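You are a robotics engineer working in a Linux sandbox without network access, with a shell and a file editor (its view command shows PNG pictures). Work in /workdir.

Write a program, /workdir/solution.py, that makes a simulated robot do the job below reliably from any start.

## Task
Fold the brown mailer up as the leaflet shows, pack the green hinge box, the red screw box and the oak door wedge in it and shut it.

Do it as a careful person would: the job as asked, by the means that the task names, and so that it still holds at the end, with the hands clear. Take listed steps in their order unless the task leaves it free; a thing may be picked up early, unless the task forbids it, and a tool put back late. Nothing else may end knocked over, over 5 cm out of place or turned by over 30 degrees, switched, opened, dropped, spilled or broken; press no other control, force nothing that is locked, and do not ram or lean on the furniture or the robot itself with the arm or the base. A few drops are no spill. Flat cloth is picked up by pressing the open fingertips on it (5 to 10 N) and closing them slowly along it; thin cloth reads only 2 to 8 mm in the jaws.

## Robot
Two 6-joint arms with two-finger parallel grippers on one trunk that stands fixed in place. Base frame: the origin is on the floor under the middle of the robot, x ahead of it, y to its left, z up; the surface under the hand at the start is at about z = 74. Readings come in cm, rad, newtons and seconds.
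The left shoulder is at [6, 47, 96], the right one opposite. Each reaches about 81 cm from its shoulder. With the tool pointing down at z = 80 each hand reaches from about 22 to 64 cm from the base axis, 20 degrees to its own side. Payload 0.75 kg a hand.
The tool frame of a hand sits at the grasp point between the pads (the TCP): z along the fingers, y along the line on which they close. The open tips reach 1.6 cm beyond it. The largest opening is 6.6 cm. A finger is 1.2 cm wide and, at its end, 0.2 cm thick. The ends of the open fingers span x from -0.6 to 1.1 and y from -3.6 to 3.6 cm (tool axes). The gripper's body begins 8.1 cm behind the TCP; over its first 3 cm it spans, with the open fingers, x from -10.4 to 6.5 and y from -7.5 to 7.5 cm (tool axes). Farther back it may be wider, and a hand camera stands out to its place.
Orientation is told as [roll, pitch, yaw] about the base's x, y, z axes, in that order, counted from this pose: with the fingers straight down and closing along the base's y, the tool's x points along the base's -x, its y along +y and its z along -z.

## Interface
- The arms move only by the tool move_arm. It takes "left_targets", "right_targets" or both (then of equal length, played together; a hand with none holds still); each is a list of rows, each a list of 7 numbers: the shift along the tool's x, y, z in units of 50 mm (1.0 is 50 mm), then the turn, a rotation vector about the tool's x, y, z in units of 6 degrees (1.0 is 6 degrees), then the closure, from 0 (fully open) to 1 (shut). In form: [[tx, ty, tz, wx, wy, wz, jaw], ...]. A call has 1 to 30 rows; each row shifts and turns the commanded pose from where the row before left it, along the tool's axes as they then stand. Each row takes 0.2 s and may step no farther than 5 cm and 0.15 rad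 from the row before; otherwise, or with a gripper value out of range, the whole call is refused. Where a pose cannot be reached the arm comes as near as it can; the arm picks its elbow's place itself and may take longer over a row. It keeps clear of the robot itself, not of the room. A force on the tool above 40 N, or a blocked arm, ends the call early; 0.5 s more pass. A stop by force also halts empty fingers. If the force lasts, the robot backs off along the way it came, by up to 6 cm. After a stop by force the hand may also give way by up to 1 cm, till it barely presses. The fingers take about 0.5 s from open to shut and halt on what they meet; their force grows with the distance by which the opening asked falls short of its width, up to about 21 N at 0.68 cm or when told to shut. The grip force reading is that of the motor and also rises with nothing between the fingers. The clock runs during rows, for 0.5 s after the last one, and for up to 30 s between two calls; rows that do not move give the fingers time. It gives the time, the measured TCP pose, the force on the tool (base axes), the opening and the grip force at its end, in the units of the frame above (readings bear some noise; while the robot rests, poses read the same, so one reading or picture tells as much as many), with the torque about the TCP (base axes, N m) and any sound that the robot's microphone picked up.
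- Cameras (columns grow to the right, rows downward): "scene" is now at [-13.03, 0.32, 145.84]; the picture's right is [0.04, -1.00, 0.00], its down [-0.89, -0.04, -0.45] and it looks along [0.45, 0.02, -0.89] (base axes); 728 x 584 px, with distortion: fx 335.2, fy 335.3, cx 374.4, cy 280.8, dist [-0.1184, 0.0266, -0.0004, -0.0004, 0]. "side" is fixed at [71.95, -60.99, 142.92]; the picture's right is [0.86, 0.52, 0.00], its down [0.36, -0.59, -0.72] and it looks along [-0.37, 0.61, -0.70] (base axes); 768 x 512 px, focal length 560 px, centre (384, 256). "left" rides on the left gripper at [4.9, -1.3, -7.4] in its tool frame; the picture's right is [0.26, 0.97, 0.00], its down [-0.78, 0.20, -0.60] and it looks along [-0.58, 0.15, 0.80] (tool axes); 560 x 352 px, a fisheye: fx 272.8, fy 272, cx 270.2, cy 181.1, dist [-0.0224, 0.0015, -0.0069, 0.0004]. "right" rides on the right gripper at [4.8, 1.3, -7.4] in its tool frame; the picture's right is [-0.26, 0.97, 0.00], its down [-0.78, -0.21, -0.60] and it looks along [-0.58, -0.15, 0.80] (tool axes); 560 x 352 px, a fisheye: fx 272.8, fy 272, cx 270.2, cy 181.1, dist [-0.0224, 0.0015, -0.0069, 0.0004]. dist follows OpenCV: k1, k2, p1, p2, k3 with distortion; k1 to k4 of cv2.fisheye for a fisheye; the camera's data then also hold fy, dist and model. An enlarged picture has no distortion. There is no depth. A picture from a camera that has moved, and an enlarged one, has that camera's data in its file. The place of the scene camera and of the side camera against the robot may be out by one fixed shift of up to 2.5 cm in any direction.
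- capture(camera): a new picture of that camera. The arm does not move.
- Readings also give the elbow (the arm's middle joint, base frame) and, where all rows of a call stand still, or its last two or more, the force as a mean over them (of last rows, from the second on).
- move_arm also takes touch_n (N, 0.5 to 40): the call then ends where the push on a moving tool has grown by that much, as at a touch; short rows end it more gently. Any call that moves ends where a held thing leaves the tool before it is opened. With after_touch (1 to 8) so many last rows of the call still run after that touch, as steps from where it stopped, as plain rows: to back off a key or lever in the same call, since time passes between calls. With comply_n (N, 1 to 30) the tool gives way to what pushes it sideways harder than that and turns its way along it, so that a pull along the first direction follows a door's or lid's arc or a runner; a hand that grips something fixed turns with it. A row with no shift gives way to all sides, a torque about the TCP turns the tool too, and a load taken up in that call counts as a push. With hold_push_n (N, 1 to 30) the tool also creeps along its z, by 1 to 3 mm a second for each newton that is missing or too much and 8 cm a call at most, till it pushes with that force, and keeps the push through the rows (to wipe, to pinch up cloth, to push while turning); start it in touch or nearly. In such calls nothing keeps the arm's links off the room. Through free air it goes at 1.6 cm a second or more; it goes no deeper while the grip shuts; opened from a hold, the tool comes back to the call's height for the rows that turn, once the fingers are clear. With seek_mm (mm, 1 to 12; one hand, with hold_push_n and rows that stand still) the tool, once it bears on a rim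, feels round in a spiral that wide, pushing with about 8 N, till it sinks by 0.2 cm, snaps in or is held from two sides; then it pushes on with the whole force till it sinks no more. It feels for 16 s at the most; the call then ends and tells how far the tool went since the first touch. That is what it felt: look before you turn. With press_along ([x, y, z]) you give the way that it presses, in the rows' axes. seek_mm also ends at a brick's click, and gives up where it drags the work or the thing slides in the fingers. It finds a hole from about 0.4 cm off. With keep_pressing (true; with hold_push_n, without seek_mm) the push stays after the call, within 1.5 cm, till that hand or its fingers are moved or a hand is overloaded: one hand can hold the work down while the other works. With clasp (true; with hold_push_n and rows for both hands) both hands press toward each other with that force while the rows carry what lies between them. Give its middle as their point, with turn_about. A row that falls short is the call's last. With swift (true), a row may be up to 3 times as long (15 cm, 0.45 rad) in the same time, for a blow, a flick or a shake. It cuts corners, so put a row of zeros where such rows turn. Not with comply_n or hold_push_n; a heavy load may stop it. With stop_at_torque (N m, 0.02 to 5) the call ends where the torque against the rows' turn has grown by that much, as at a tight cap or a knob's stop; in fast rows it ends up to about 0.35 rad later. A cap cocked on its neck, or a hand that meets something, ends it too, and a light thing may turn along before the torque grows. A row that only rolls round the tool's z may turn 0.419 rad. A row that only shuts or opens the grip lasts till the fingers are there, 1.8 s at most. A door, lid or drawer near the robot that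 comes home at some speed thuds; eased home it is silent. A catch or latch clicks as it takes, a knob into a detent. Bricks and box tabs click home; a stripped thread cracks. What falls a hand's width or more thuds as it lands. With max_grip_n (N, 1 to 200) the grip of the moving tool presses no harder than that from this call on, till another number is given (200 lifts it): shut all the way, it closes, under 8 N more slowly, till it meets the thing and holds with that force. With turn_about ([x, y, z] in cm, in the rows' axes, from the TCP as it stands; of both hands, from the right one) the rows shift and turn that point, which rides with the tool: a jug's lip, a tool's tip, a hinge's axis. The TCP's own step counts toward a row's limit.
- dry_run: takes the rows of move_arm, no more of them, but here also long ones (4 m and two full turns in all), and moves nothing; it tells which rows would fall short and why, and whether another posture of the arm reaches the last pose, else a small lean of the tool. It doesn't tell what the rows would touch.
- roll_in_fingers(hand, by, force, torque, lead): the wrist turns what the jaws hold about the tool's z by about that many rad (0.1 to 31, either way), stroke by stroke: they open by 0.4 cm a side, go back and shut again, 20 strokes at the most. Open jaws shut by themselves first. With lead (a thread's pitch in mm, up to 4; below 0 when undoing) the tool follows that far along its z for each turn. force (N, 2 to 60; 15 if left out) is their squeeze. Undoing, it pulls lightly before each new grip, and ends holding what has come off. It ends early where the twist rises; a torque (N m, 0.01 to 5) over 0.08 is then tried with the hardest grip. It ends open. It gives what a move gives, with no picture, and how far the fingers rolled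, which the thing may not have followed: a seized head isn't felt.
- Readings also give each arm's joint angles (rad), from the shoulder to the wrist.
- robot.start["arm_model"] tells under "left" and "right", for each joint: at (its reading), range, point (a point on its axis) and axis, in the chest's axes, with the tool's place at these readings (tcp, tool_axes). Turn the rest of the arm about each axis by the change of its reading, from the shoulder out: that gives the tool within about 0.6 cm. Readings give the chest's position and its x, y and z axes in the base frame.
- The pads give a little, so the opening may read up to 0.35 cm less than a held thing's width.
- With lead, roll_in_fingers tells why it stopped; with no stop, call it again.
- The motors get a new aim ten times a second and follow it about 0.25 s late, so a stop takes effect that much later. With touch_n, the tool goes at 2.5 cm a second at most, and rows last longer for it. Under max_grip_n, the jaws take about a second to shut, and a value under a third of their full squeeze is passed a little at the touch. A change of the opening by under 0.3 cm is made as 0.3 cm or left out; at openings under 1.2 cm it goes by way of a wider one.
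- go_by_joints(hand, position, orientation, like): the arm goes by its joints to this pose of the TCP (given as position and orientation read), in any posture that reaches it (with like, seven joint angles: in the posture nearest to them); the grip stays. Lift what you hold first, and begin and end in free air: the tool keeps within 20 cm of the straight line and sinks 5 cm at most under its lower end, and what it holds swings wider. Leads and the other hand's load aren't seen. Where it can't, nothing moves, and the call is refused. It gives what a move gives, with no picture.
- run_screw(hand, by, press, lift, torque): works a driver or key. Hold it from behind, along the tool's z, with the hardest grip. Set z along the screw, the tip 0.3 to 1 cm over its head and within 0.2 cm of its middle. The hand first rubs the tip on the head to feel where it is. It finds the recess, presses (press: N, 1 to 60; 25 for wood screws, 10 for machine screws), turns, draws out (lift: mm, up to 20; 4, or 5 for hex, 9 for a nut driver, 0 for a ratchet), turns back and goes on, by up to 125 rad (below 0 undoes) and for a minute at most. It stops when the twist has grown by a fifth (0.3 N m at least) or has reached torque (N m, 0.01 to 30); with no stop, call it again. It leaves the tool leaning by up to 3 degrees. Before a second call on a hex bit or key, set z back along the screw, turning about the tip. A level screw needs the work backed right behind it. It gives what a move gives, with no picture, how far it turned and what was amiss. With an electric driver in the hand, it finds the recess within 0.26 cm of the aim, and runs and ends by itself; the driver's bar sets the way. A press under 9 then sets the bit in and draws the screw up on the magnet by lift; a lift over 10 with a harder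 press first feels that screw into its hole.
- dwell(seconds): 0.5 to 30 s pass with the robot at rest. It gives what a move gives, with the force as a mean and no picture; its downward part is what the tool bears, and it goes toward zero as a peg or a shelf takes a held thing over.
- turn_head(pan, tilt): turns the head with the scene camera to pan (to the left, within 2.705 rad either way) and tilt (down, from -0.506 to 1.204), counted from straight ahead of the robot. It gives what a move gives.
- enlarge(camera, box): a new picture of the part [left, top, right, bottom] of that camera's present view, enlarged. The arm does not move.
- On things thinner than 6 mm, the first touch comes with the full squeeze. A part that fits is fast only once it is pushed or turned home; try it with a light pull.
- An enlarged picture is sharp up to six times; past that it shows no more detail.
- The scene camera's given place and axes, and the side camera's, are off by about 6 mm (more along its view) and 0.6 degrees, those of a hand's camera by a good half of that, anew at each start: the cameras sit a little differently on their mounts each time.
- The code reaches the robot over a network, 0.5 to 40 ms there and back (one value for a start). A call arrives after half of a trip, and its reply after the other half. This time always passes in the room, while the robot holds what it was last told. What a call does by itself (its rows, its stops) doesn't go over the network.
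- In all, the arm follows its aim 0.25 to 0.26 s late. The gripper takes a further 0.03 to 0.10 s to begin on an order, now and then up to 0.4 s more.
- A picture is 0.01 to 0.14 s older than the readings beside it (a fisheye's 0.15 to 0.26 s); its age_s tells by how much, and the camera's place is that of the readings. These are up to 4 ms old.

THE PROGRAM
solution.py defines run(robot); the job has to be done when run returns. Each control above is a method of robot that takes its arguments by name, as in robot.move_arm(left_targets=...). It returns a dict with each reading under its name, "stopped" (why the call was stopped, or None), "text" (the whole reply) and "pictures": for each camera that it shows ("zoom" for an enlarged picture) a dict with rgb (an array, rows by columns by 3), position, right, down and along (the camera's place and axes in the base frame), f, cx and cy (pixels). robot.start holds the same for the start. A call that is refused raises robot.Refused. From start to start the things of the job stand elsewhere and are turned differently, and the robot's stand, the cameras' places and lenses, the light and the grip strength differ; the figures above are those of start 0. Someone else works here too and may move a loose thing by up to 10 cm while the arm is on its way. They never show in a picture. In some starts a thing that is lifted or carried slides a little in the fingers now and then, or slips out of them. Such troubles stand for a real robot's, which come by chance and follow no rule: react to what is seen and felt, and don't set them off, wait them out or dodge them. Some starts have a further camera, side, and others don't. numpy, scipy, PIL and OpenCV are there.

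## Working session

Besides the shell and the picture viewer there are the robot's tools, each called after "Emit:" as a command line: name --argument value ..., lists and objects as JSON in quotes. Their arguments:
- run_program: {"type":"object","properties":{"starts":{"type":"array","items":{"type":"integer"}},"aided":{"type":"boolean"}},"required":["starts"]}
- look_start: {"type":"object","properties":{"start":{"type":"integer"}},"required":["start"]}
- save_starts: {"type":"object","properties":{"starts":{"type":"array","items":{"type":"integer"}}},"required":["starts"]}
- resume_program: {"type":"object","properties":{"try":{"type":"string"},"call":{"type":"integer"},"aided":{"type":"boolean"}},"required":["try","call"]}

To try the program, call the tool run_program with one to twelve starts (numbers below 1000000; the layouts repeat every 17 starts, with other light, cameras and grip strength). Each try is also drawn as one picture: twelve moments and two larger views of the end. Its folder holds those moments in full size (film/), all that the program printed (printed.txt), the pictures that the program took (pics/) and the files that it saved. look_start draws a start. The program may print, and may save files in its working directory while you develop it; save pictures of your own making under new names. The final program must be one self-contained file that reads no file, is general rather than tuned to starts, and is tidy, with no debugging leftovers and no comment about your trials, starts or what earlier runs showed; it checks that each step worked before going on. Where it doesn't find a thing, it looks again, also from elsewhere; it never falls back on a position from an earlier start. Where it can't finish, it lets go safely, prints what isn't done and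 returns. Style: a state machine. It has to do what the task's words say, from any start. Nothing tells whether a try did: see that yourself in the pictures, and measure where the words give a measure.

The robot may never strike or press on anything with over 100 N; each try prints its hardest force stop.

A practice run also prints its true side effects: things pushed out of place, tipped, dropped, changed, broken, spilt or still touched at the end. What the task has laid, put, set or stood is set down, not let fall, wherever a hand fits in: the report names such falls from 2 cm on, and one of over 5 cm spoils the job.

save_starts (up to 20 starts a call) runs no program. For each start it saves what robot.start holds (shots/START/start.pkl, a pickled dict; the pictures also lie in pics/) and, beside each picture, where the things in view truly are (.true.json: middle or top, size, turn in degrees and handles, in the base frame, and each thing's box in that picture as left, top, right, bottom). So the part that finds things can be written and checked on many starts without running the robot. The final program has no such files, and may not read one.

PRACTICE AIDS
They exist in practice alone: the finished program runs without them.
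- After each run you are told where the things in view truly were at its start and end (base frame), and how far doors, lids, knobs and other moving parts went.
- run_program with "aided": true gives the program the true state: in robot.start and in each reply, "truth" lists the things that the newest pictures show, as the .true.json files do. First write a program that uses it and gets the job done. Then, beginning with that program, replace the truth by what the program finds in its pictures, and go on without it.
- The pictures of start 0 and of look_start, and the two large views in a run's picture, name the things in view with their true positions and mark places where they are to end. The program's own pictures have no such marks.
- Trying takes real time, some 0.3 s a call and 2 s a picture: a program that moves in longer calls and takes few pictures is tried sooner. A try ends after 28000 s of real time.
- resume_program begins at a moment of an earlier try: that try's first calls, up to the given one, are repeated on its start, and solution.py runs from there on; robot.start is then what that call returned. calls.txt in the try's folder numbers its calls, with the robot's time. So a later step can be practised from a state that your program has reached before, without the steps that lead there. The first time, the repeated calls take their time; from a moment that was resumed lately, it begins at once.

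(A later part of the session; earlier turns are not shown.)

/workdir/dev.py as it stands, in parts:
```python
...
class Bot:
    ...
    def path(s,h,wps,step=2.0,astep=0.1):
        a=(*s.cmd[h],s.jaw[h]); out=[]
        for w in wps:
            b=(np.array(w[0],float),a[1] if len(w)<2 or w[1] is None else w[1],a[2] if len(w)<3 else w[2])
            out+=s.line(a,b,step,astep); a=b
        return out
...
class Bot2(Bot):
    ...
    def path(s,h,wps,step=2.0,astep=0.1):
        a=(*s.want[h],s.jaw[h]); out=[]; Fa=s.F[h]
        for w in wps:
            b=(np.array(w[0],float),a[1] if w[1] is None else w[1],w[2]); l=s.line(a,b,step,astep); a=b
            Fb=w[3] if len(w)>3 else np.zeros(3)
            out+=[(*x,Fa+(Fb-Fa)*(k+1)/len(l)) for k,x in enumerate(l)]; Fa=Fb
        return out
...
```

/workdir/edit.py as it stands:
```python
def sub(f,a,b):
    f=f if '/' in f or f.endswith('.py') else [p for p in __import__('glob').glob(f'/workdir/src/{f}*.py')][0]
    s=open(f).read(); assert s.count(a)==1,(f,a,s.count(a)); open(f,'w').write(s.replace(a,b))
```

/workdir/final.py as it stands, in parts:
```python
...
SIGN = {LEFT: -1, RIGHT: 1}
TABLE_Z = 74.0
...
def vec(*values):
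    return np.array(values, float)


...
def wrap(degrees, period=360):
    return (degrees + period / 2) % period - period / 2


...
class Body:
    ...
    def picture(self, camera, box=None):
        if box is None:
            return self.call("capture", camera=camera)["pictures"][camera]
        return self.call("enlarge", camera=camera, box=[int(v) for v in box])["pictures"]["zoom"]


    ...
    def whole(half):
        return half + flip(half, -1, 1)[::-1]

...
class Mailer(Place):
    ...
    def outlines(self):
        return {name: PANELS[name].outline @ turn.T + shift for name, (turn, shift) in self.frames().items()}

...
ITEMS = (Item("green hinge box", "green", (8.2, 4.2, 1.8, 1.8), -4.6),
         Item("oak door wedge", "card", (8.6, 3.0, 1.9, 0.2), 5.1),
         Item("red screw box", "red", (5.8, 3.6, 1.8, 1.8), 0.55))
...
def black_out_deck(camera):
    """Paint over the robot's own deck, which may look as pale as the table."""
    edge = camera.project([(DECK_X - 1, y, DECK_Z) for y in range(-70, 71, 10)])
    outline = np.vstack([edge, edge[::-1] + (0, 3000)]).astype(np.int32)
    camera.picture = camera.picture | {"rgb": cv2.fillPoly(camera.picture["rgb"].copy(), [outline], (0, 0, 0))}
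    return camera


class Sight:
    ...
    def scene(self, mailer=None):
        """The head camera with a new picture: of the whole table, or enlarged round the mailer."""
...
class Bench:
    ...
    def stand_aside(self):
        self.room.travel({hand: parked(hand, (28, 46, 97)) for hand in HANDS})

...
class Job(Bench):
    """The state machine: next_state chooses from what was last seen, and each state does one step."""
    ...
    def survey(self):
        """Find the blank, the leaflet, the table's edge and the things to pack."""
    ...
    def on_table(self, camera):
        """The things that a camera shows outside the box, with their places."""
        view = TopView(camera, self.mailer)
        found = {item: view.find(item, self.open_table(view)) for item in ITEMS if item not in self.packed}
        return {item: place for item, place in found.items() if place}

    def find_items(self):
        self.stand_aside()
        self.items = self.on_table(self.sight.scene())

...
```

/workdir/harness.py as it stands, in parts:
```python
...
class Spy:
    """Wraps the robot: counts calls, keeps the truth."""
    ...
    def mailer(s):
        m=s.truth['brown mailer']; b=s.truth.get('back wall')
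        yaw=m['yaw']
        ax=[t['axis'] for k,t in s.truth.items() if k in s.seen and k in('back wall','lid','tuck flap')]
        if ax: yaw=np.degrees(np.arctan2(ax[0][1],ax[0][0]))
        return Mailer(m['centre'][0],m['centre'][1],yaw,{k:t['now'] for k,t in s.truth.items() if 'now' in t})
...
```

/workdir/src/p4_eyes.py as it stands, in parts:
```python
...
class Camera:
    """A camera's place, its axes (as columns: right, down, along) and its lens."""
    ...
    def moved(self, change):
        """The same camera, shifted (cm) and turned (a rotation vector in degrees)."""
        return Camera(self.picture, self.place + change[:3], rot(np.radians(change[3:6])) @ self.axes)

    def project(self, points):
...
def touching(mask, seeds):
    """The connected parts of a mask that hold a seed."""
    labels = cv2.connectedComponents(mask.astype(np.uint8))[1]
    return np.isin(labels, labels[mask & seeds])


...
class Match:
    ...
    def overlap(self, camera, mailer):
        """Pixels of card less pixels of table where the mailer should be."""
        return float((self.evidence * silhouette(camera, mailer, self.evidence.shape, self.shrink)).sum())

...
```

View /workdir/v/a.png

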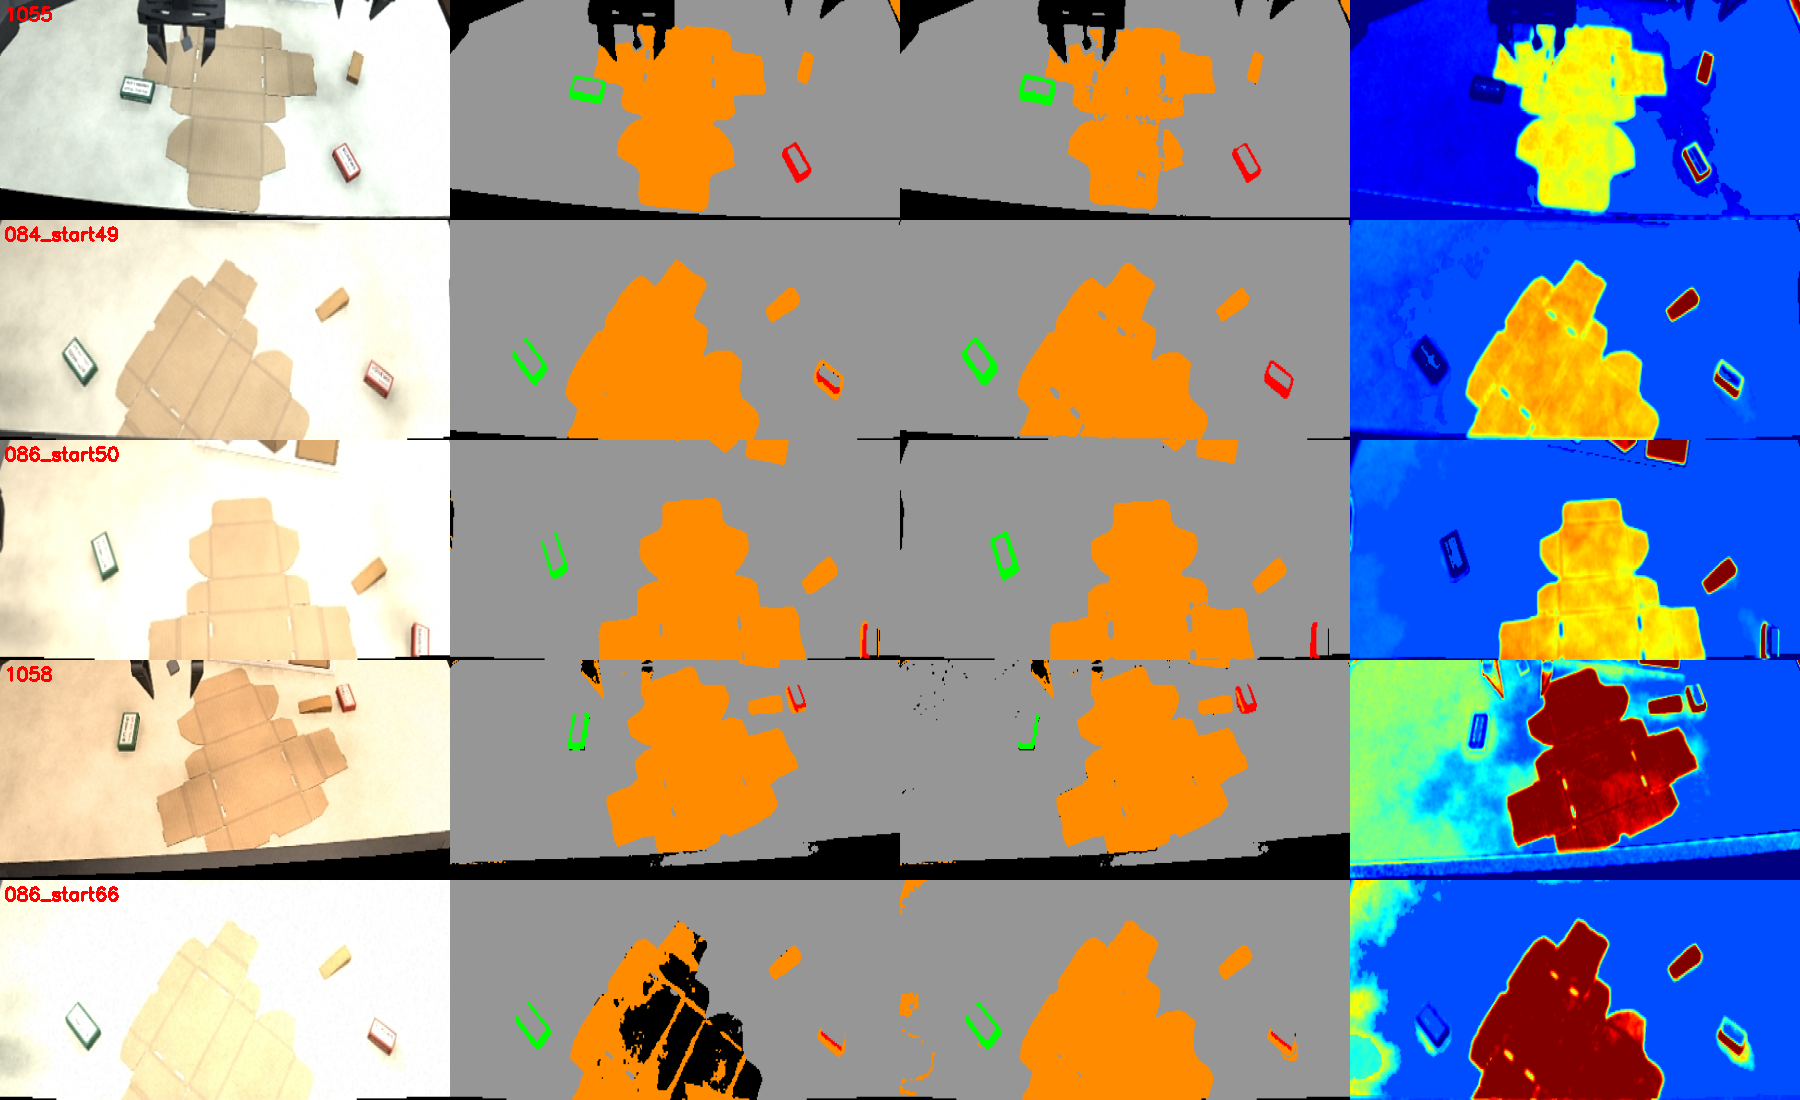

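```bash
cd /workdir && export OMP_NUM_THREADS=1 && cat > variants.py <<'E'
import numpy as np,cv2
def casts(logs,clipped,touching):
    light, warmth = logs.mean(2), logs[..., 0] - logs[..., 2]; top = np.percentile(light, 95)
    even=np.hypot(*np.gradient(cv2.GaussianBlur(logs[..., 2], (0, 0), 1.2)))<0.008
    b=(light >= top) & (warmth < np.median(warmth[light >= top]) + 0.05); out={}
    b=b|(clipped[...,0]&(logs[...,2]>np.log(246)))
    region=touching(even&(light>top-0.3),b)|b; s=clipped[region,0].mean(); d=-np.diff(logs[region])
    for k,hi,bias in ((1,46,0),(1,46,0.012),(2,46,0.012),(4,46,0.012),(4,47,0.016),(4,44,0.012)):
        t=min(1,k*s); r,y=np.percentile(d,50+hi*t,axis=0)-bias*t; c=np.array([r,0,-y]); out[f'{k},{hi},{bias}']=c-c.mean()
    return out
E
python3 t50.py; cat devjob.py | head -90; cat src/p8_bench.py | sed -n 1,130p
```

```text
old      card lost 0.130 (>20%: 86) table as card 0.013 (>10%: 9) table lost 0.016 dw [0. 0. 0. 0. 0. 0. 0.] 404
true     card lost 0.047 (>20%: 30) table as card 0.000 (>10%: 0) table lost 0.000 dw [-0. -0.  0.  0.  0.  0.  0.] 404
1,46,0   card lost 0.019 (>20%: 12) table as card 0.005 (>10%: 2) table lost 0.006 dw [-0.24 -0.21 -0.15  0.    0.02  0.05  0.16] 404
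1,46,0.012 card lost 0.013 (>20%: 8) table as card 0.008 (>10%: 3) table lost 0.008 dw [-0.26 -0.23 -0.17 -0.02  0.01  0.03  0.14] 404
2,46,0.012 card lost 0.015 (>20%: 10) table as card 0.008 (>10%: 3) table lost 0.008 dw [-0.26 -0.23 -0.17 -0.01  0.01  0.04  0.17] 404
4,46,0.012 card lost 0.015 (>20%: 10) table as card 0.008 (>10%: 3) table lost 0.008 dw [-0.26 -0.23 -0.17 -0.01  0.01  0.04  0.17] 404
4,47,0.016 card lost 0.016 (>20%: 10) table as card 0.007 (>10%: 3) table lost 0.008 dw [-0.27 -0.23 -0.17 -0.02  0.01  0.03  0.18] 404
4,44,0.012 card lost 0.011 (>20%: 6) table as card 0.010 (>10%: 3) table lost 0.011 dw [-0.27 -0.24 -0.19 -0.02  0.01  0.04  0.15] 404
"""Runs Job in practice: logs, checkpoints, records pictures; optionally the truth stands in for the mailer's perception."""
from harness import *
import time,cv2,traceback
def pack_pic(p): p=dict(p); p['rgb']=cv2.imencode('.png',p['rgb'])[1]; return p
def label(state): return ' '.join(getattr(a,'__name__',getattr(a,'name',a if isinstance(a,str) else '')) for a in state)
def believed(m,s):
    if m is None: return ''
    x=unknowns_of(m); t=s.spy.truth.get('brown mailer',{}).get('tilt',0)
    T=' '.join(f"{short(k)}={v['now']:.0f}" for k,v in s.spy.truth.items() if 'wall top' in k and v['now']>20)
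    return ' '.join(f'{short(n)}={x[3+k]:.0f}' for k,n in enumerate(FOLDS))+f' {T} |[{m.x:.1f}, {m.y:.1f}, 0] {wrap(m.yaw):.0f} t{t}'
class Dev:
    def __init__(s,robot,use_truth=True,ck=None,until=None,tweak=None,verbose=False,quiet=False):
        s.quiet=quiet; s.seen=set()
        s.use_truth=use_truth; s.until=until; s.k=0; s.map=None; s.spy=spy=Spy(robot); s.nrec=0; s.verbose=verbose; s.aided='truth' in robot.start
        s.job=job=Job(spy)
        if ck:
            d=pickle.load(open(f'/workdir/runs/{ck[0]}/ck_{ck[1]:02d}.pkl','rb'))
            assert abs(robot.start['t']-d['t'])<0.3,(robot.start['t'],d['t'],d['n'])
            spy.n=d['n']; spy.truth={**d['truth'],**spy.truth}; s.map=d['map']; s.k=ck[1]; s.job=job=d['job']; job.body.robot=spy
        if tweak: tweak(job)
    def true(s):
        m=s.spy.mailer()
        if s.map is None: return m
        a,b=s.map; t=b.yaw-a.yaw; o=b.origin+about_z(t)@(m.origin-a.origin); return Mailer(o[0],o[1],m.yaw+t,m.folds)
    def record(s,kind,cams,guess,got=None):
        T=s.true() if s.aided else None; s.nrec+=1; a=s.job.arms
        pickle.dump(dict(kind=kind,state=s.state,cams={k:(pack_pic(c.picture),c.place,c.axes) for k,c in cams.items()},guess=guess,true=T,got=got,seen=s.spy.seen,tilt=s.spy.truth.get('brown mailer',{}).get('tilt'),arms={h:(a[h].q_read+a[h].offset,a[h].width) for h in HANDS},items={i.name:s.spy.truth.get(i.name) for i in ITEMS},foot=s.job.room.leaflet.x),open(f'obs_{s.k:02d}_{s.nrec:03d}.pkl','wb'))
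    def patch(s):
        track0,insp0=Sight.track,Sight.inspect; cams={}
        for name in('scene','hand'):
            def w(sight,*a,f=getattr(Sight,name),name=name):
                c=f(sight,*a); cams[a[0] if name=='hand' else name]=c; s.seen|=s.spy.seen; return c
            setattr(Sight,name,w)
        def cmp(got,folds):
            if not s.aided or s.map is None: return
            T=s.true(); e=vec(got.x-T.x,got.y-T.y,wrap(got.yaw-T.yaw)); a,b=unknowns_of(got),unknowns_of(T)
            bad=[f'{short(n)}{a[3+k]:.0f}/{b[3+k]:.0f}' for k,n in enumerate(FOLDS) if folds and n in s.seen and abs(a[3+k]-b[3+k])>(25 if n=='tuck flap' and b[3+k]<5 or 'inner' in n and b[3+k]>80 else 12 if 'ear' in n else 7)]
            if bad or abs(e[:2]).max()>0.35 or abs(e[2])>1.5: print('  SIGHT',e,*bad)
        def track(sight,m):
            cams.clear(); s.seen=set(); got=track0(sight,m); s.record('track',dict(cams),m,got); cmp(got,False); return got
        def inspect(sight,m,fixed):
            cams.clear(); s.seen=set(); got=None
            try: got=insp0(sight,m,fixed); cmp(got,True); return got
            finally: s.record('inspect',dict(cams),m,got)
        Sight.track,Sight.inspect=track,inspect
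        cal=Sight.calibrate
        def calibrate(sight,shots,blank):
            M=cal(sight,shots,blank)
            if s.aided: s.map=s.spy.mailer(),M; print('  cal',vec(M.x-s.map[0].x,M.y-s.map[0].y,wrap(M.yaw-s.map[0].yaw)),*[e[:6].round(1) for e in sight.arm_errors.values()])
            s.state='calibrate'; s.record('whole',{'scene':sight.whole},M); return M
        Sight.calibrate=calibrate
        find=TopView.find
        def found(view,item,region):
            p=find(view,item,region); t=s.spy.truth.get(item.name)
            if t and s.map and view.camera.picture.get('model')=='fisheye':
                a,b=s.map; o=b.origin+about_z(b.yaw-a.yaw)@(np.array(t['centre'])-a.origin)
                print('  item',item.name,p and vec(p.x-o[0],p.y-o[1],wrap(p.yaw-t['yaw']-b.yaw+a.yaw,180))); s.record('item',{'hand':view.camera},s.job.mailer,p)
            return p
        TopView.find=found
        move=Bench.move
        def logged(b,spots,*a,**k):
            try: move(b,spots,*a,**k)
            finally:
                if s.aided:
                    T=s.true(); x=' '.join(f"{h[0]}{T.spot(b.arms[h],p[-1].finger,True).tip}<{p[-1].tip} F{(b.arms[h].force@T.axes*[SIGN[h],1,1]).round(0)} w{b.arms[h].width:.2f}" for h,p in spots.items())
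                    print('   ',s.spy.n,x,s.spy.ang(),file=s.log,flush=True)
        Bench.move=logged
    def run(s):
        out=sys.stdout
        if s.quiet: sys.stdout=open('log.txt','w')
        s.log=open('moves.txt','w'); s.patch(); step=Job.step; job=s.job
        def logged(job,*state):
            s.state=label(state); robot=job.body.robot; job.body.robot=None; name=state[0].__name__,*state[1:]; job.tries[name]-=1
            pickle.dump(dict(n=s.spy.n,t=s.spy.t,truth=s.spy.truth,map=s.map,job=job),open(f'ck_{s.k:02d}.pkl','wb')); job.body.robot=robot; job.tries[name]+=1
            if s.until and s.until(s.state,s.k): raise StopIteration
            n=s.spy.n; print(f'[{s.k}] {s.state} @{n}',file=s.log,flush=True)
            try: ok=step(job,*state)
            finally: print(f'[{s.k}] @{n} {s.state} t{s.spy.t:.0f}:',believed(job.mailer,s),flush=True)
            s.k+=1; return ok
        Job.step=logged
        try: job.run()
        except StopIteration: pass
        except Exception: traceback.print_exc(file=sys.stdout)
        sys.stdout.flush(); sys.stdout=out; open('out.txt','w').write('done')
# --------------------------------------------------------------------------
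# Hands at the mailer
# --------------------------------------------------------------------------

WIDE = 6.5
SQUARE = -90                                                   # the yaw at which the lid lies away from the robot
FLOOR_HOLD = Spot(vec(2, -1.9, CARD), aim(180, 74), 1.4)
EDGE_HOLD = Spot(vec(8.9, 1.5, CARD), aim(180, 43), 2)
WATCH = Spot(vec(25, -2, 17), aim(180, 72), FULL_GAP)


def both(spots):
    return {hand: spots for hand in HANDS}


class Bench:
    """Moves told in the mailer's frame, and the knowledge of where it is."""

    def __init__(self, robot):
        self.body = Body(robot)
        self.arms, self.room, self.sight = self.body.arms, Room(self.body), Sight(self.body)

    @property
    def mailer(self):
        return self.room.mailer

    def expect(self, folds):
        self.room.mailer = self.mailer.folded(folds)

    def glance(self):
        """Find the mailer's place anew while the hands are at it."""
        self.room.mailer = self.sight.track(self.mailer)

    def inspect(self):
        """Stand back and see how the mailer lies and is folded."""
        for _ in range(3):
            before = self.mailer
            self.travel(both(WATCH), Place(np.clip(before.x, 33, 44), np.clip(before.y, -8, 8), SQUARE))
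            self.body.dwell(0.5)
            for arm in self.arms.values():
                arm.trim()
            self.room.mailer = self.sight.inspect(before, self.hidden_folds())
            if self.mailer.near(before, 2.5, 10):
                break

    def stand_aside(self):
        self.room.travel({hand: parked(hand, (28, 46, 97)) for hand in HANDS})

    def search(self):
        """Clear the view and look all over the table for the mailer."""
        self.stand_aside()
        self.room.mailer = self.sight.search(self.mailer)
        self.inspect()

    def spot(self, hand, finger=None, measured=False):
        return self.mailer.spot(self.arms[hand], finger, measured)

    def move(self, spots, step=1.0, turn_step=0.1, frame=None):
        """Move hands along straight lines through a list of spots each."""
        frame = frame or self.mailer
        self.body.move({hand: [frame.way(spot, hand) for spot in path] for hand, path in spots.items()},
                       step, turn_step)

    def travel(self, spots, frame=None):
        self.room.travel({hand: (frame or self.mailer).way(spot, hand) for hand, spot in spots.items()})

    def approach(self, spots, frame=None):
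        """Travel to the mailer and make sure that it is still there."""
        before = self.mailer
        self.travel(spots, frame)
        self.glance()
        if not self.mailer.near(before, 1.5, 6):
            raise Trouble("the mailer has been moved")

    def land(self, spots, frame=None):
        """Lower fingertips till they bear on something; gives the spots at the heights reached."""
        frame, landed = frame or self.mailer, {}
        spots = {hand: spot.moved(0, 0, max(-1.05 * spot.axes[2, 0], 0.5 * spot.axes[2, 0]))
                 for hand, spot in spots.items()}
        self.move({hand: [spot.moved(0, 0, 1)] for hand, spot in spots.items()}, 1.5, frame=frame)
        for depth in (0.45, 0.9, 1.35):
            lower = {hand: [spot.moved(0, 0, -depth)] for hand, spot in spots.items() if hand not in landed}
            self.move(lower, 0.5, frame=frame)
            for hand, spot in spots.items():
                height = frame.spot(self.arms[hand], spot.finger, measured=True).tip[2]
                if hand not in landed and height > spot.tip[2] - depth + 0.35:
                    landed[hand] = spot.at_height(height)
            if len(landed) == len(spots):
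                break
        if any(hand not in landed or abs(landed[hand].tip[2] - spot.tip[2]) > 0.9 for hand, spot in spots.items()):
            raise Trouble("the fingertips did not meet what they should")
        return landed

    def hold(self, hand, spot, force, above, ready, to_land=None):
        """Press the mailer down with one hand, the other standing ready or landing as well."""
        self.approach({hand: spot.moved(0, 0, above), OTHER[hand]: ready})
        landed = self.land({hand: spot} | ({OTHER[hand]: to_land} if to_land else {}))
        self.move({hand: [landed[hand].pushing(0, 0, -force)]})
        self.glance()
        return landed

    def let_go(self, hand, *shift):
        spot = self.spot(hand)
        self.move({hand: [spot, spot.moved(0, 0, 0.8), spot.moved(*shift)]}, 2.0)

    def slide(self, spot, start, goal, hands):
        """Press on what lies under the hands and take it along from one frame to another."""
        landed = self.land(dict.fromkeys(hands, spot), start)
        pressed = {hand: [landed[hand].pushing(0, 0, -7)] for hand in hands}
        self.move(pressed, frame=start)
        turn = wrap(goal.yaw - start.yaw)
        frames = [Place(*(start.origin + (goal.origin - start.origin) * part)[:2], start.yaw + turn * part)
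                  for part in np.linspace(0, 1, 2 + int(abs(turn) / 8))]
        paths = {hand: [frame.way(pressed[hand][0], hand) for frame in frames] for hand in hands}
        self.body.move({hand: [way._replace(push=way.push + 4 * unit(way.p - last.p))
                               for last, way in zip(path, path[1:])] for hand, path in paths.items()}, 1.0, 0.05)
        self.move({hand: [pressed[hand][0].pushing(0, 0, 0), spot.moved(0, 0, 4)] for hand in hands}, 2.0, frame=goal)

    def drag(self, spot, start, goal, hands=HANDS):
        """Slide the mailer."""
        self.approach(dict.fromkeys(hands, spot.moved(0, 0, 4)), start)
        self.slide(spot, start, goal, hands)
        turn = wrap(goal.yaw - start.yaw)
        x, y, _ = goal.origin + about_z(turn) @ (self.mailer.origin - start.origin)
        self.room.mailer = self.mailer.moved_to(Place(x, y, self.mailer.yaw + turn))

    def lift_edge(self, hand, holder, above, hinge, outward, length, axes, top):
        """Crease a panel that lies flat: the outer finger leans on its edge and takes it up by friction.

        The other hand holds the blank against that, and still does so at the end.
```

```bash
cd /workdir && export OMP_NUM_THREADS=1 && cat > _e.py <<'E'
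from edit import sub
sub('p4_eyes',"""    rank = 50 + 46 * np.mean(clipped[plain, 0])
    reddish, yellowish = np.percentile(-np.diff(logs[plain]), rank, axis=0)
""","""    glare = min(1, 3 * np.mean(clipped[plain, 0]))
    reddish, yellowish = np.percentile(-np.diff(logs[plain]), 50 + 44 * glare, axis=0) - 0.012 * glare
""")
sub('p4_eyes',"""    Overexposed table looks whiter than it is, so it counts less; overexposed channels are restored from the others.
""","""    Overexposed table looks white, so its most coloured part is trusted; clipped channels are restored from the others.
""")
sub('p7',"""    def scene(self, mailer=None):
        \"\"\"The head camera with a new picture: of the whole table, or enlarged round the mailer.\"\"\"
        if mailer is None:
            self.whole = black_out_deck(Camera(self.body.picture("scene")).moved(self.head_error))
            return self.whole
        pixels = self.whole.project(np.vstack(list(mailer.outlines().values())))
        box""","""    def scene(self, mailer=None):
        \"\"\"The head camera with a new picture: of the whole table, or enlarged round the mailer.\"\"\"
        if mailer is not None:
            return self.enlarged(np.vstack(list(mailer.outlines().values())))
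        self.whole = black_out_deck(Camera(self.body.picture("scene")).moved(self.head_error))
        return self.whole

    def enlarged(self, points):
        pixels = self.whole.project(points)
        box""")
sub('p7',"overlap(x) < 0.5 * silhouette","overlap(x) < 0.35 * silhouette")
sub('p9',"""    def find_items(self):
        self.stand_aside()
        self.items = self.on_table(self.sight.scene())
""","""    def find_items(self):
        \"\"\"See where the things lie; while one is missing, either side of the table is looked at enlarged.\"\"\"
        self.stand_aside()
        self.items = self.on_table(self.sight.scene())
        for side in SIGN.values():
            if len(self.items) + len(self.packed) < len(ITEMS):
                corners = list(itertools.product((22, 65), (15 * side, 58 * side), [TABLE_Z]))
                self.items = self.on_table(self.sight.enlarged(corners)) | self.items
""")
E
python3 _e.py; cat > solution.py <<'E'
import sys; sys.path.insert(0,'/workdir')
from harness import *
def run(robot):
    spy=Spy(robot); job=Job(spy); job.tries['survey',]=1; job.survey(); m=job.mailer
    T=spy.truth; c=T['brown mailer']['centre']; print('blank',vec(m.x-c[0],m.y-c[1]).round(1),'foot %.0f/%.0f'%(job.room.leaflet.x,job.room.leaflet.y),'fw %.1f'%job.front_wall_place.x)
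    def show(name,cam):
        f=job.on_table(cam); print(name,*[f"{i.name[0]}{vec(p.x-T[i.name]['centre'][0],p.y-T[i.name]['centre'][1],wrap(p.yaw-T[i.name]['yaw'],180)).round(0)}" if i.name in T else f'{i.name[0]}?{p.x:.0f}/{p.y:.0f}' for i,p in f.items()],end=' | ')
    show('whole',job.sight.scene())
    for side in SIGN.values(): show(f'side{side}',job.sight.enlarged(list(itertools.product((22, 65), (15 * side, 58 * side), [TABLE_Z]))))
E
grep -n "^SIGN" src/*.py
```

```text
src/p0_head.py:23:SIGN = {LEFT: -1, RIGHT: 1}
```

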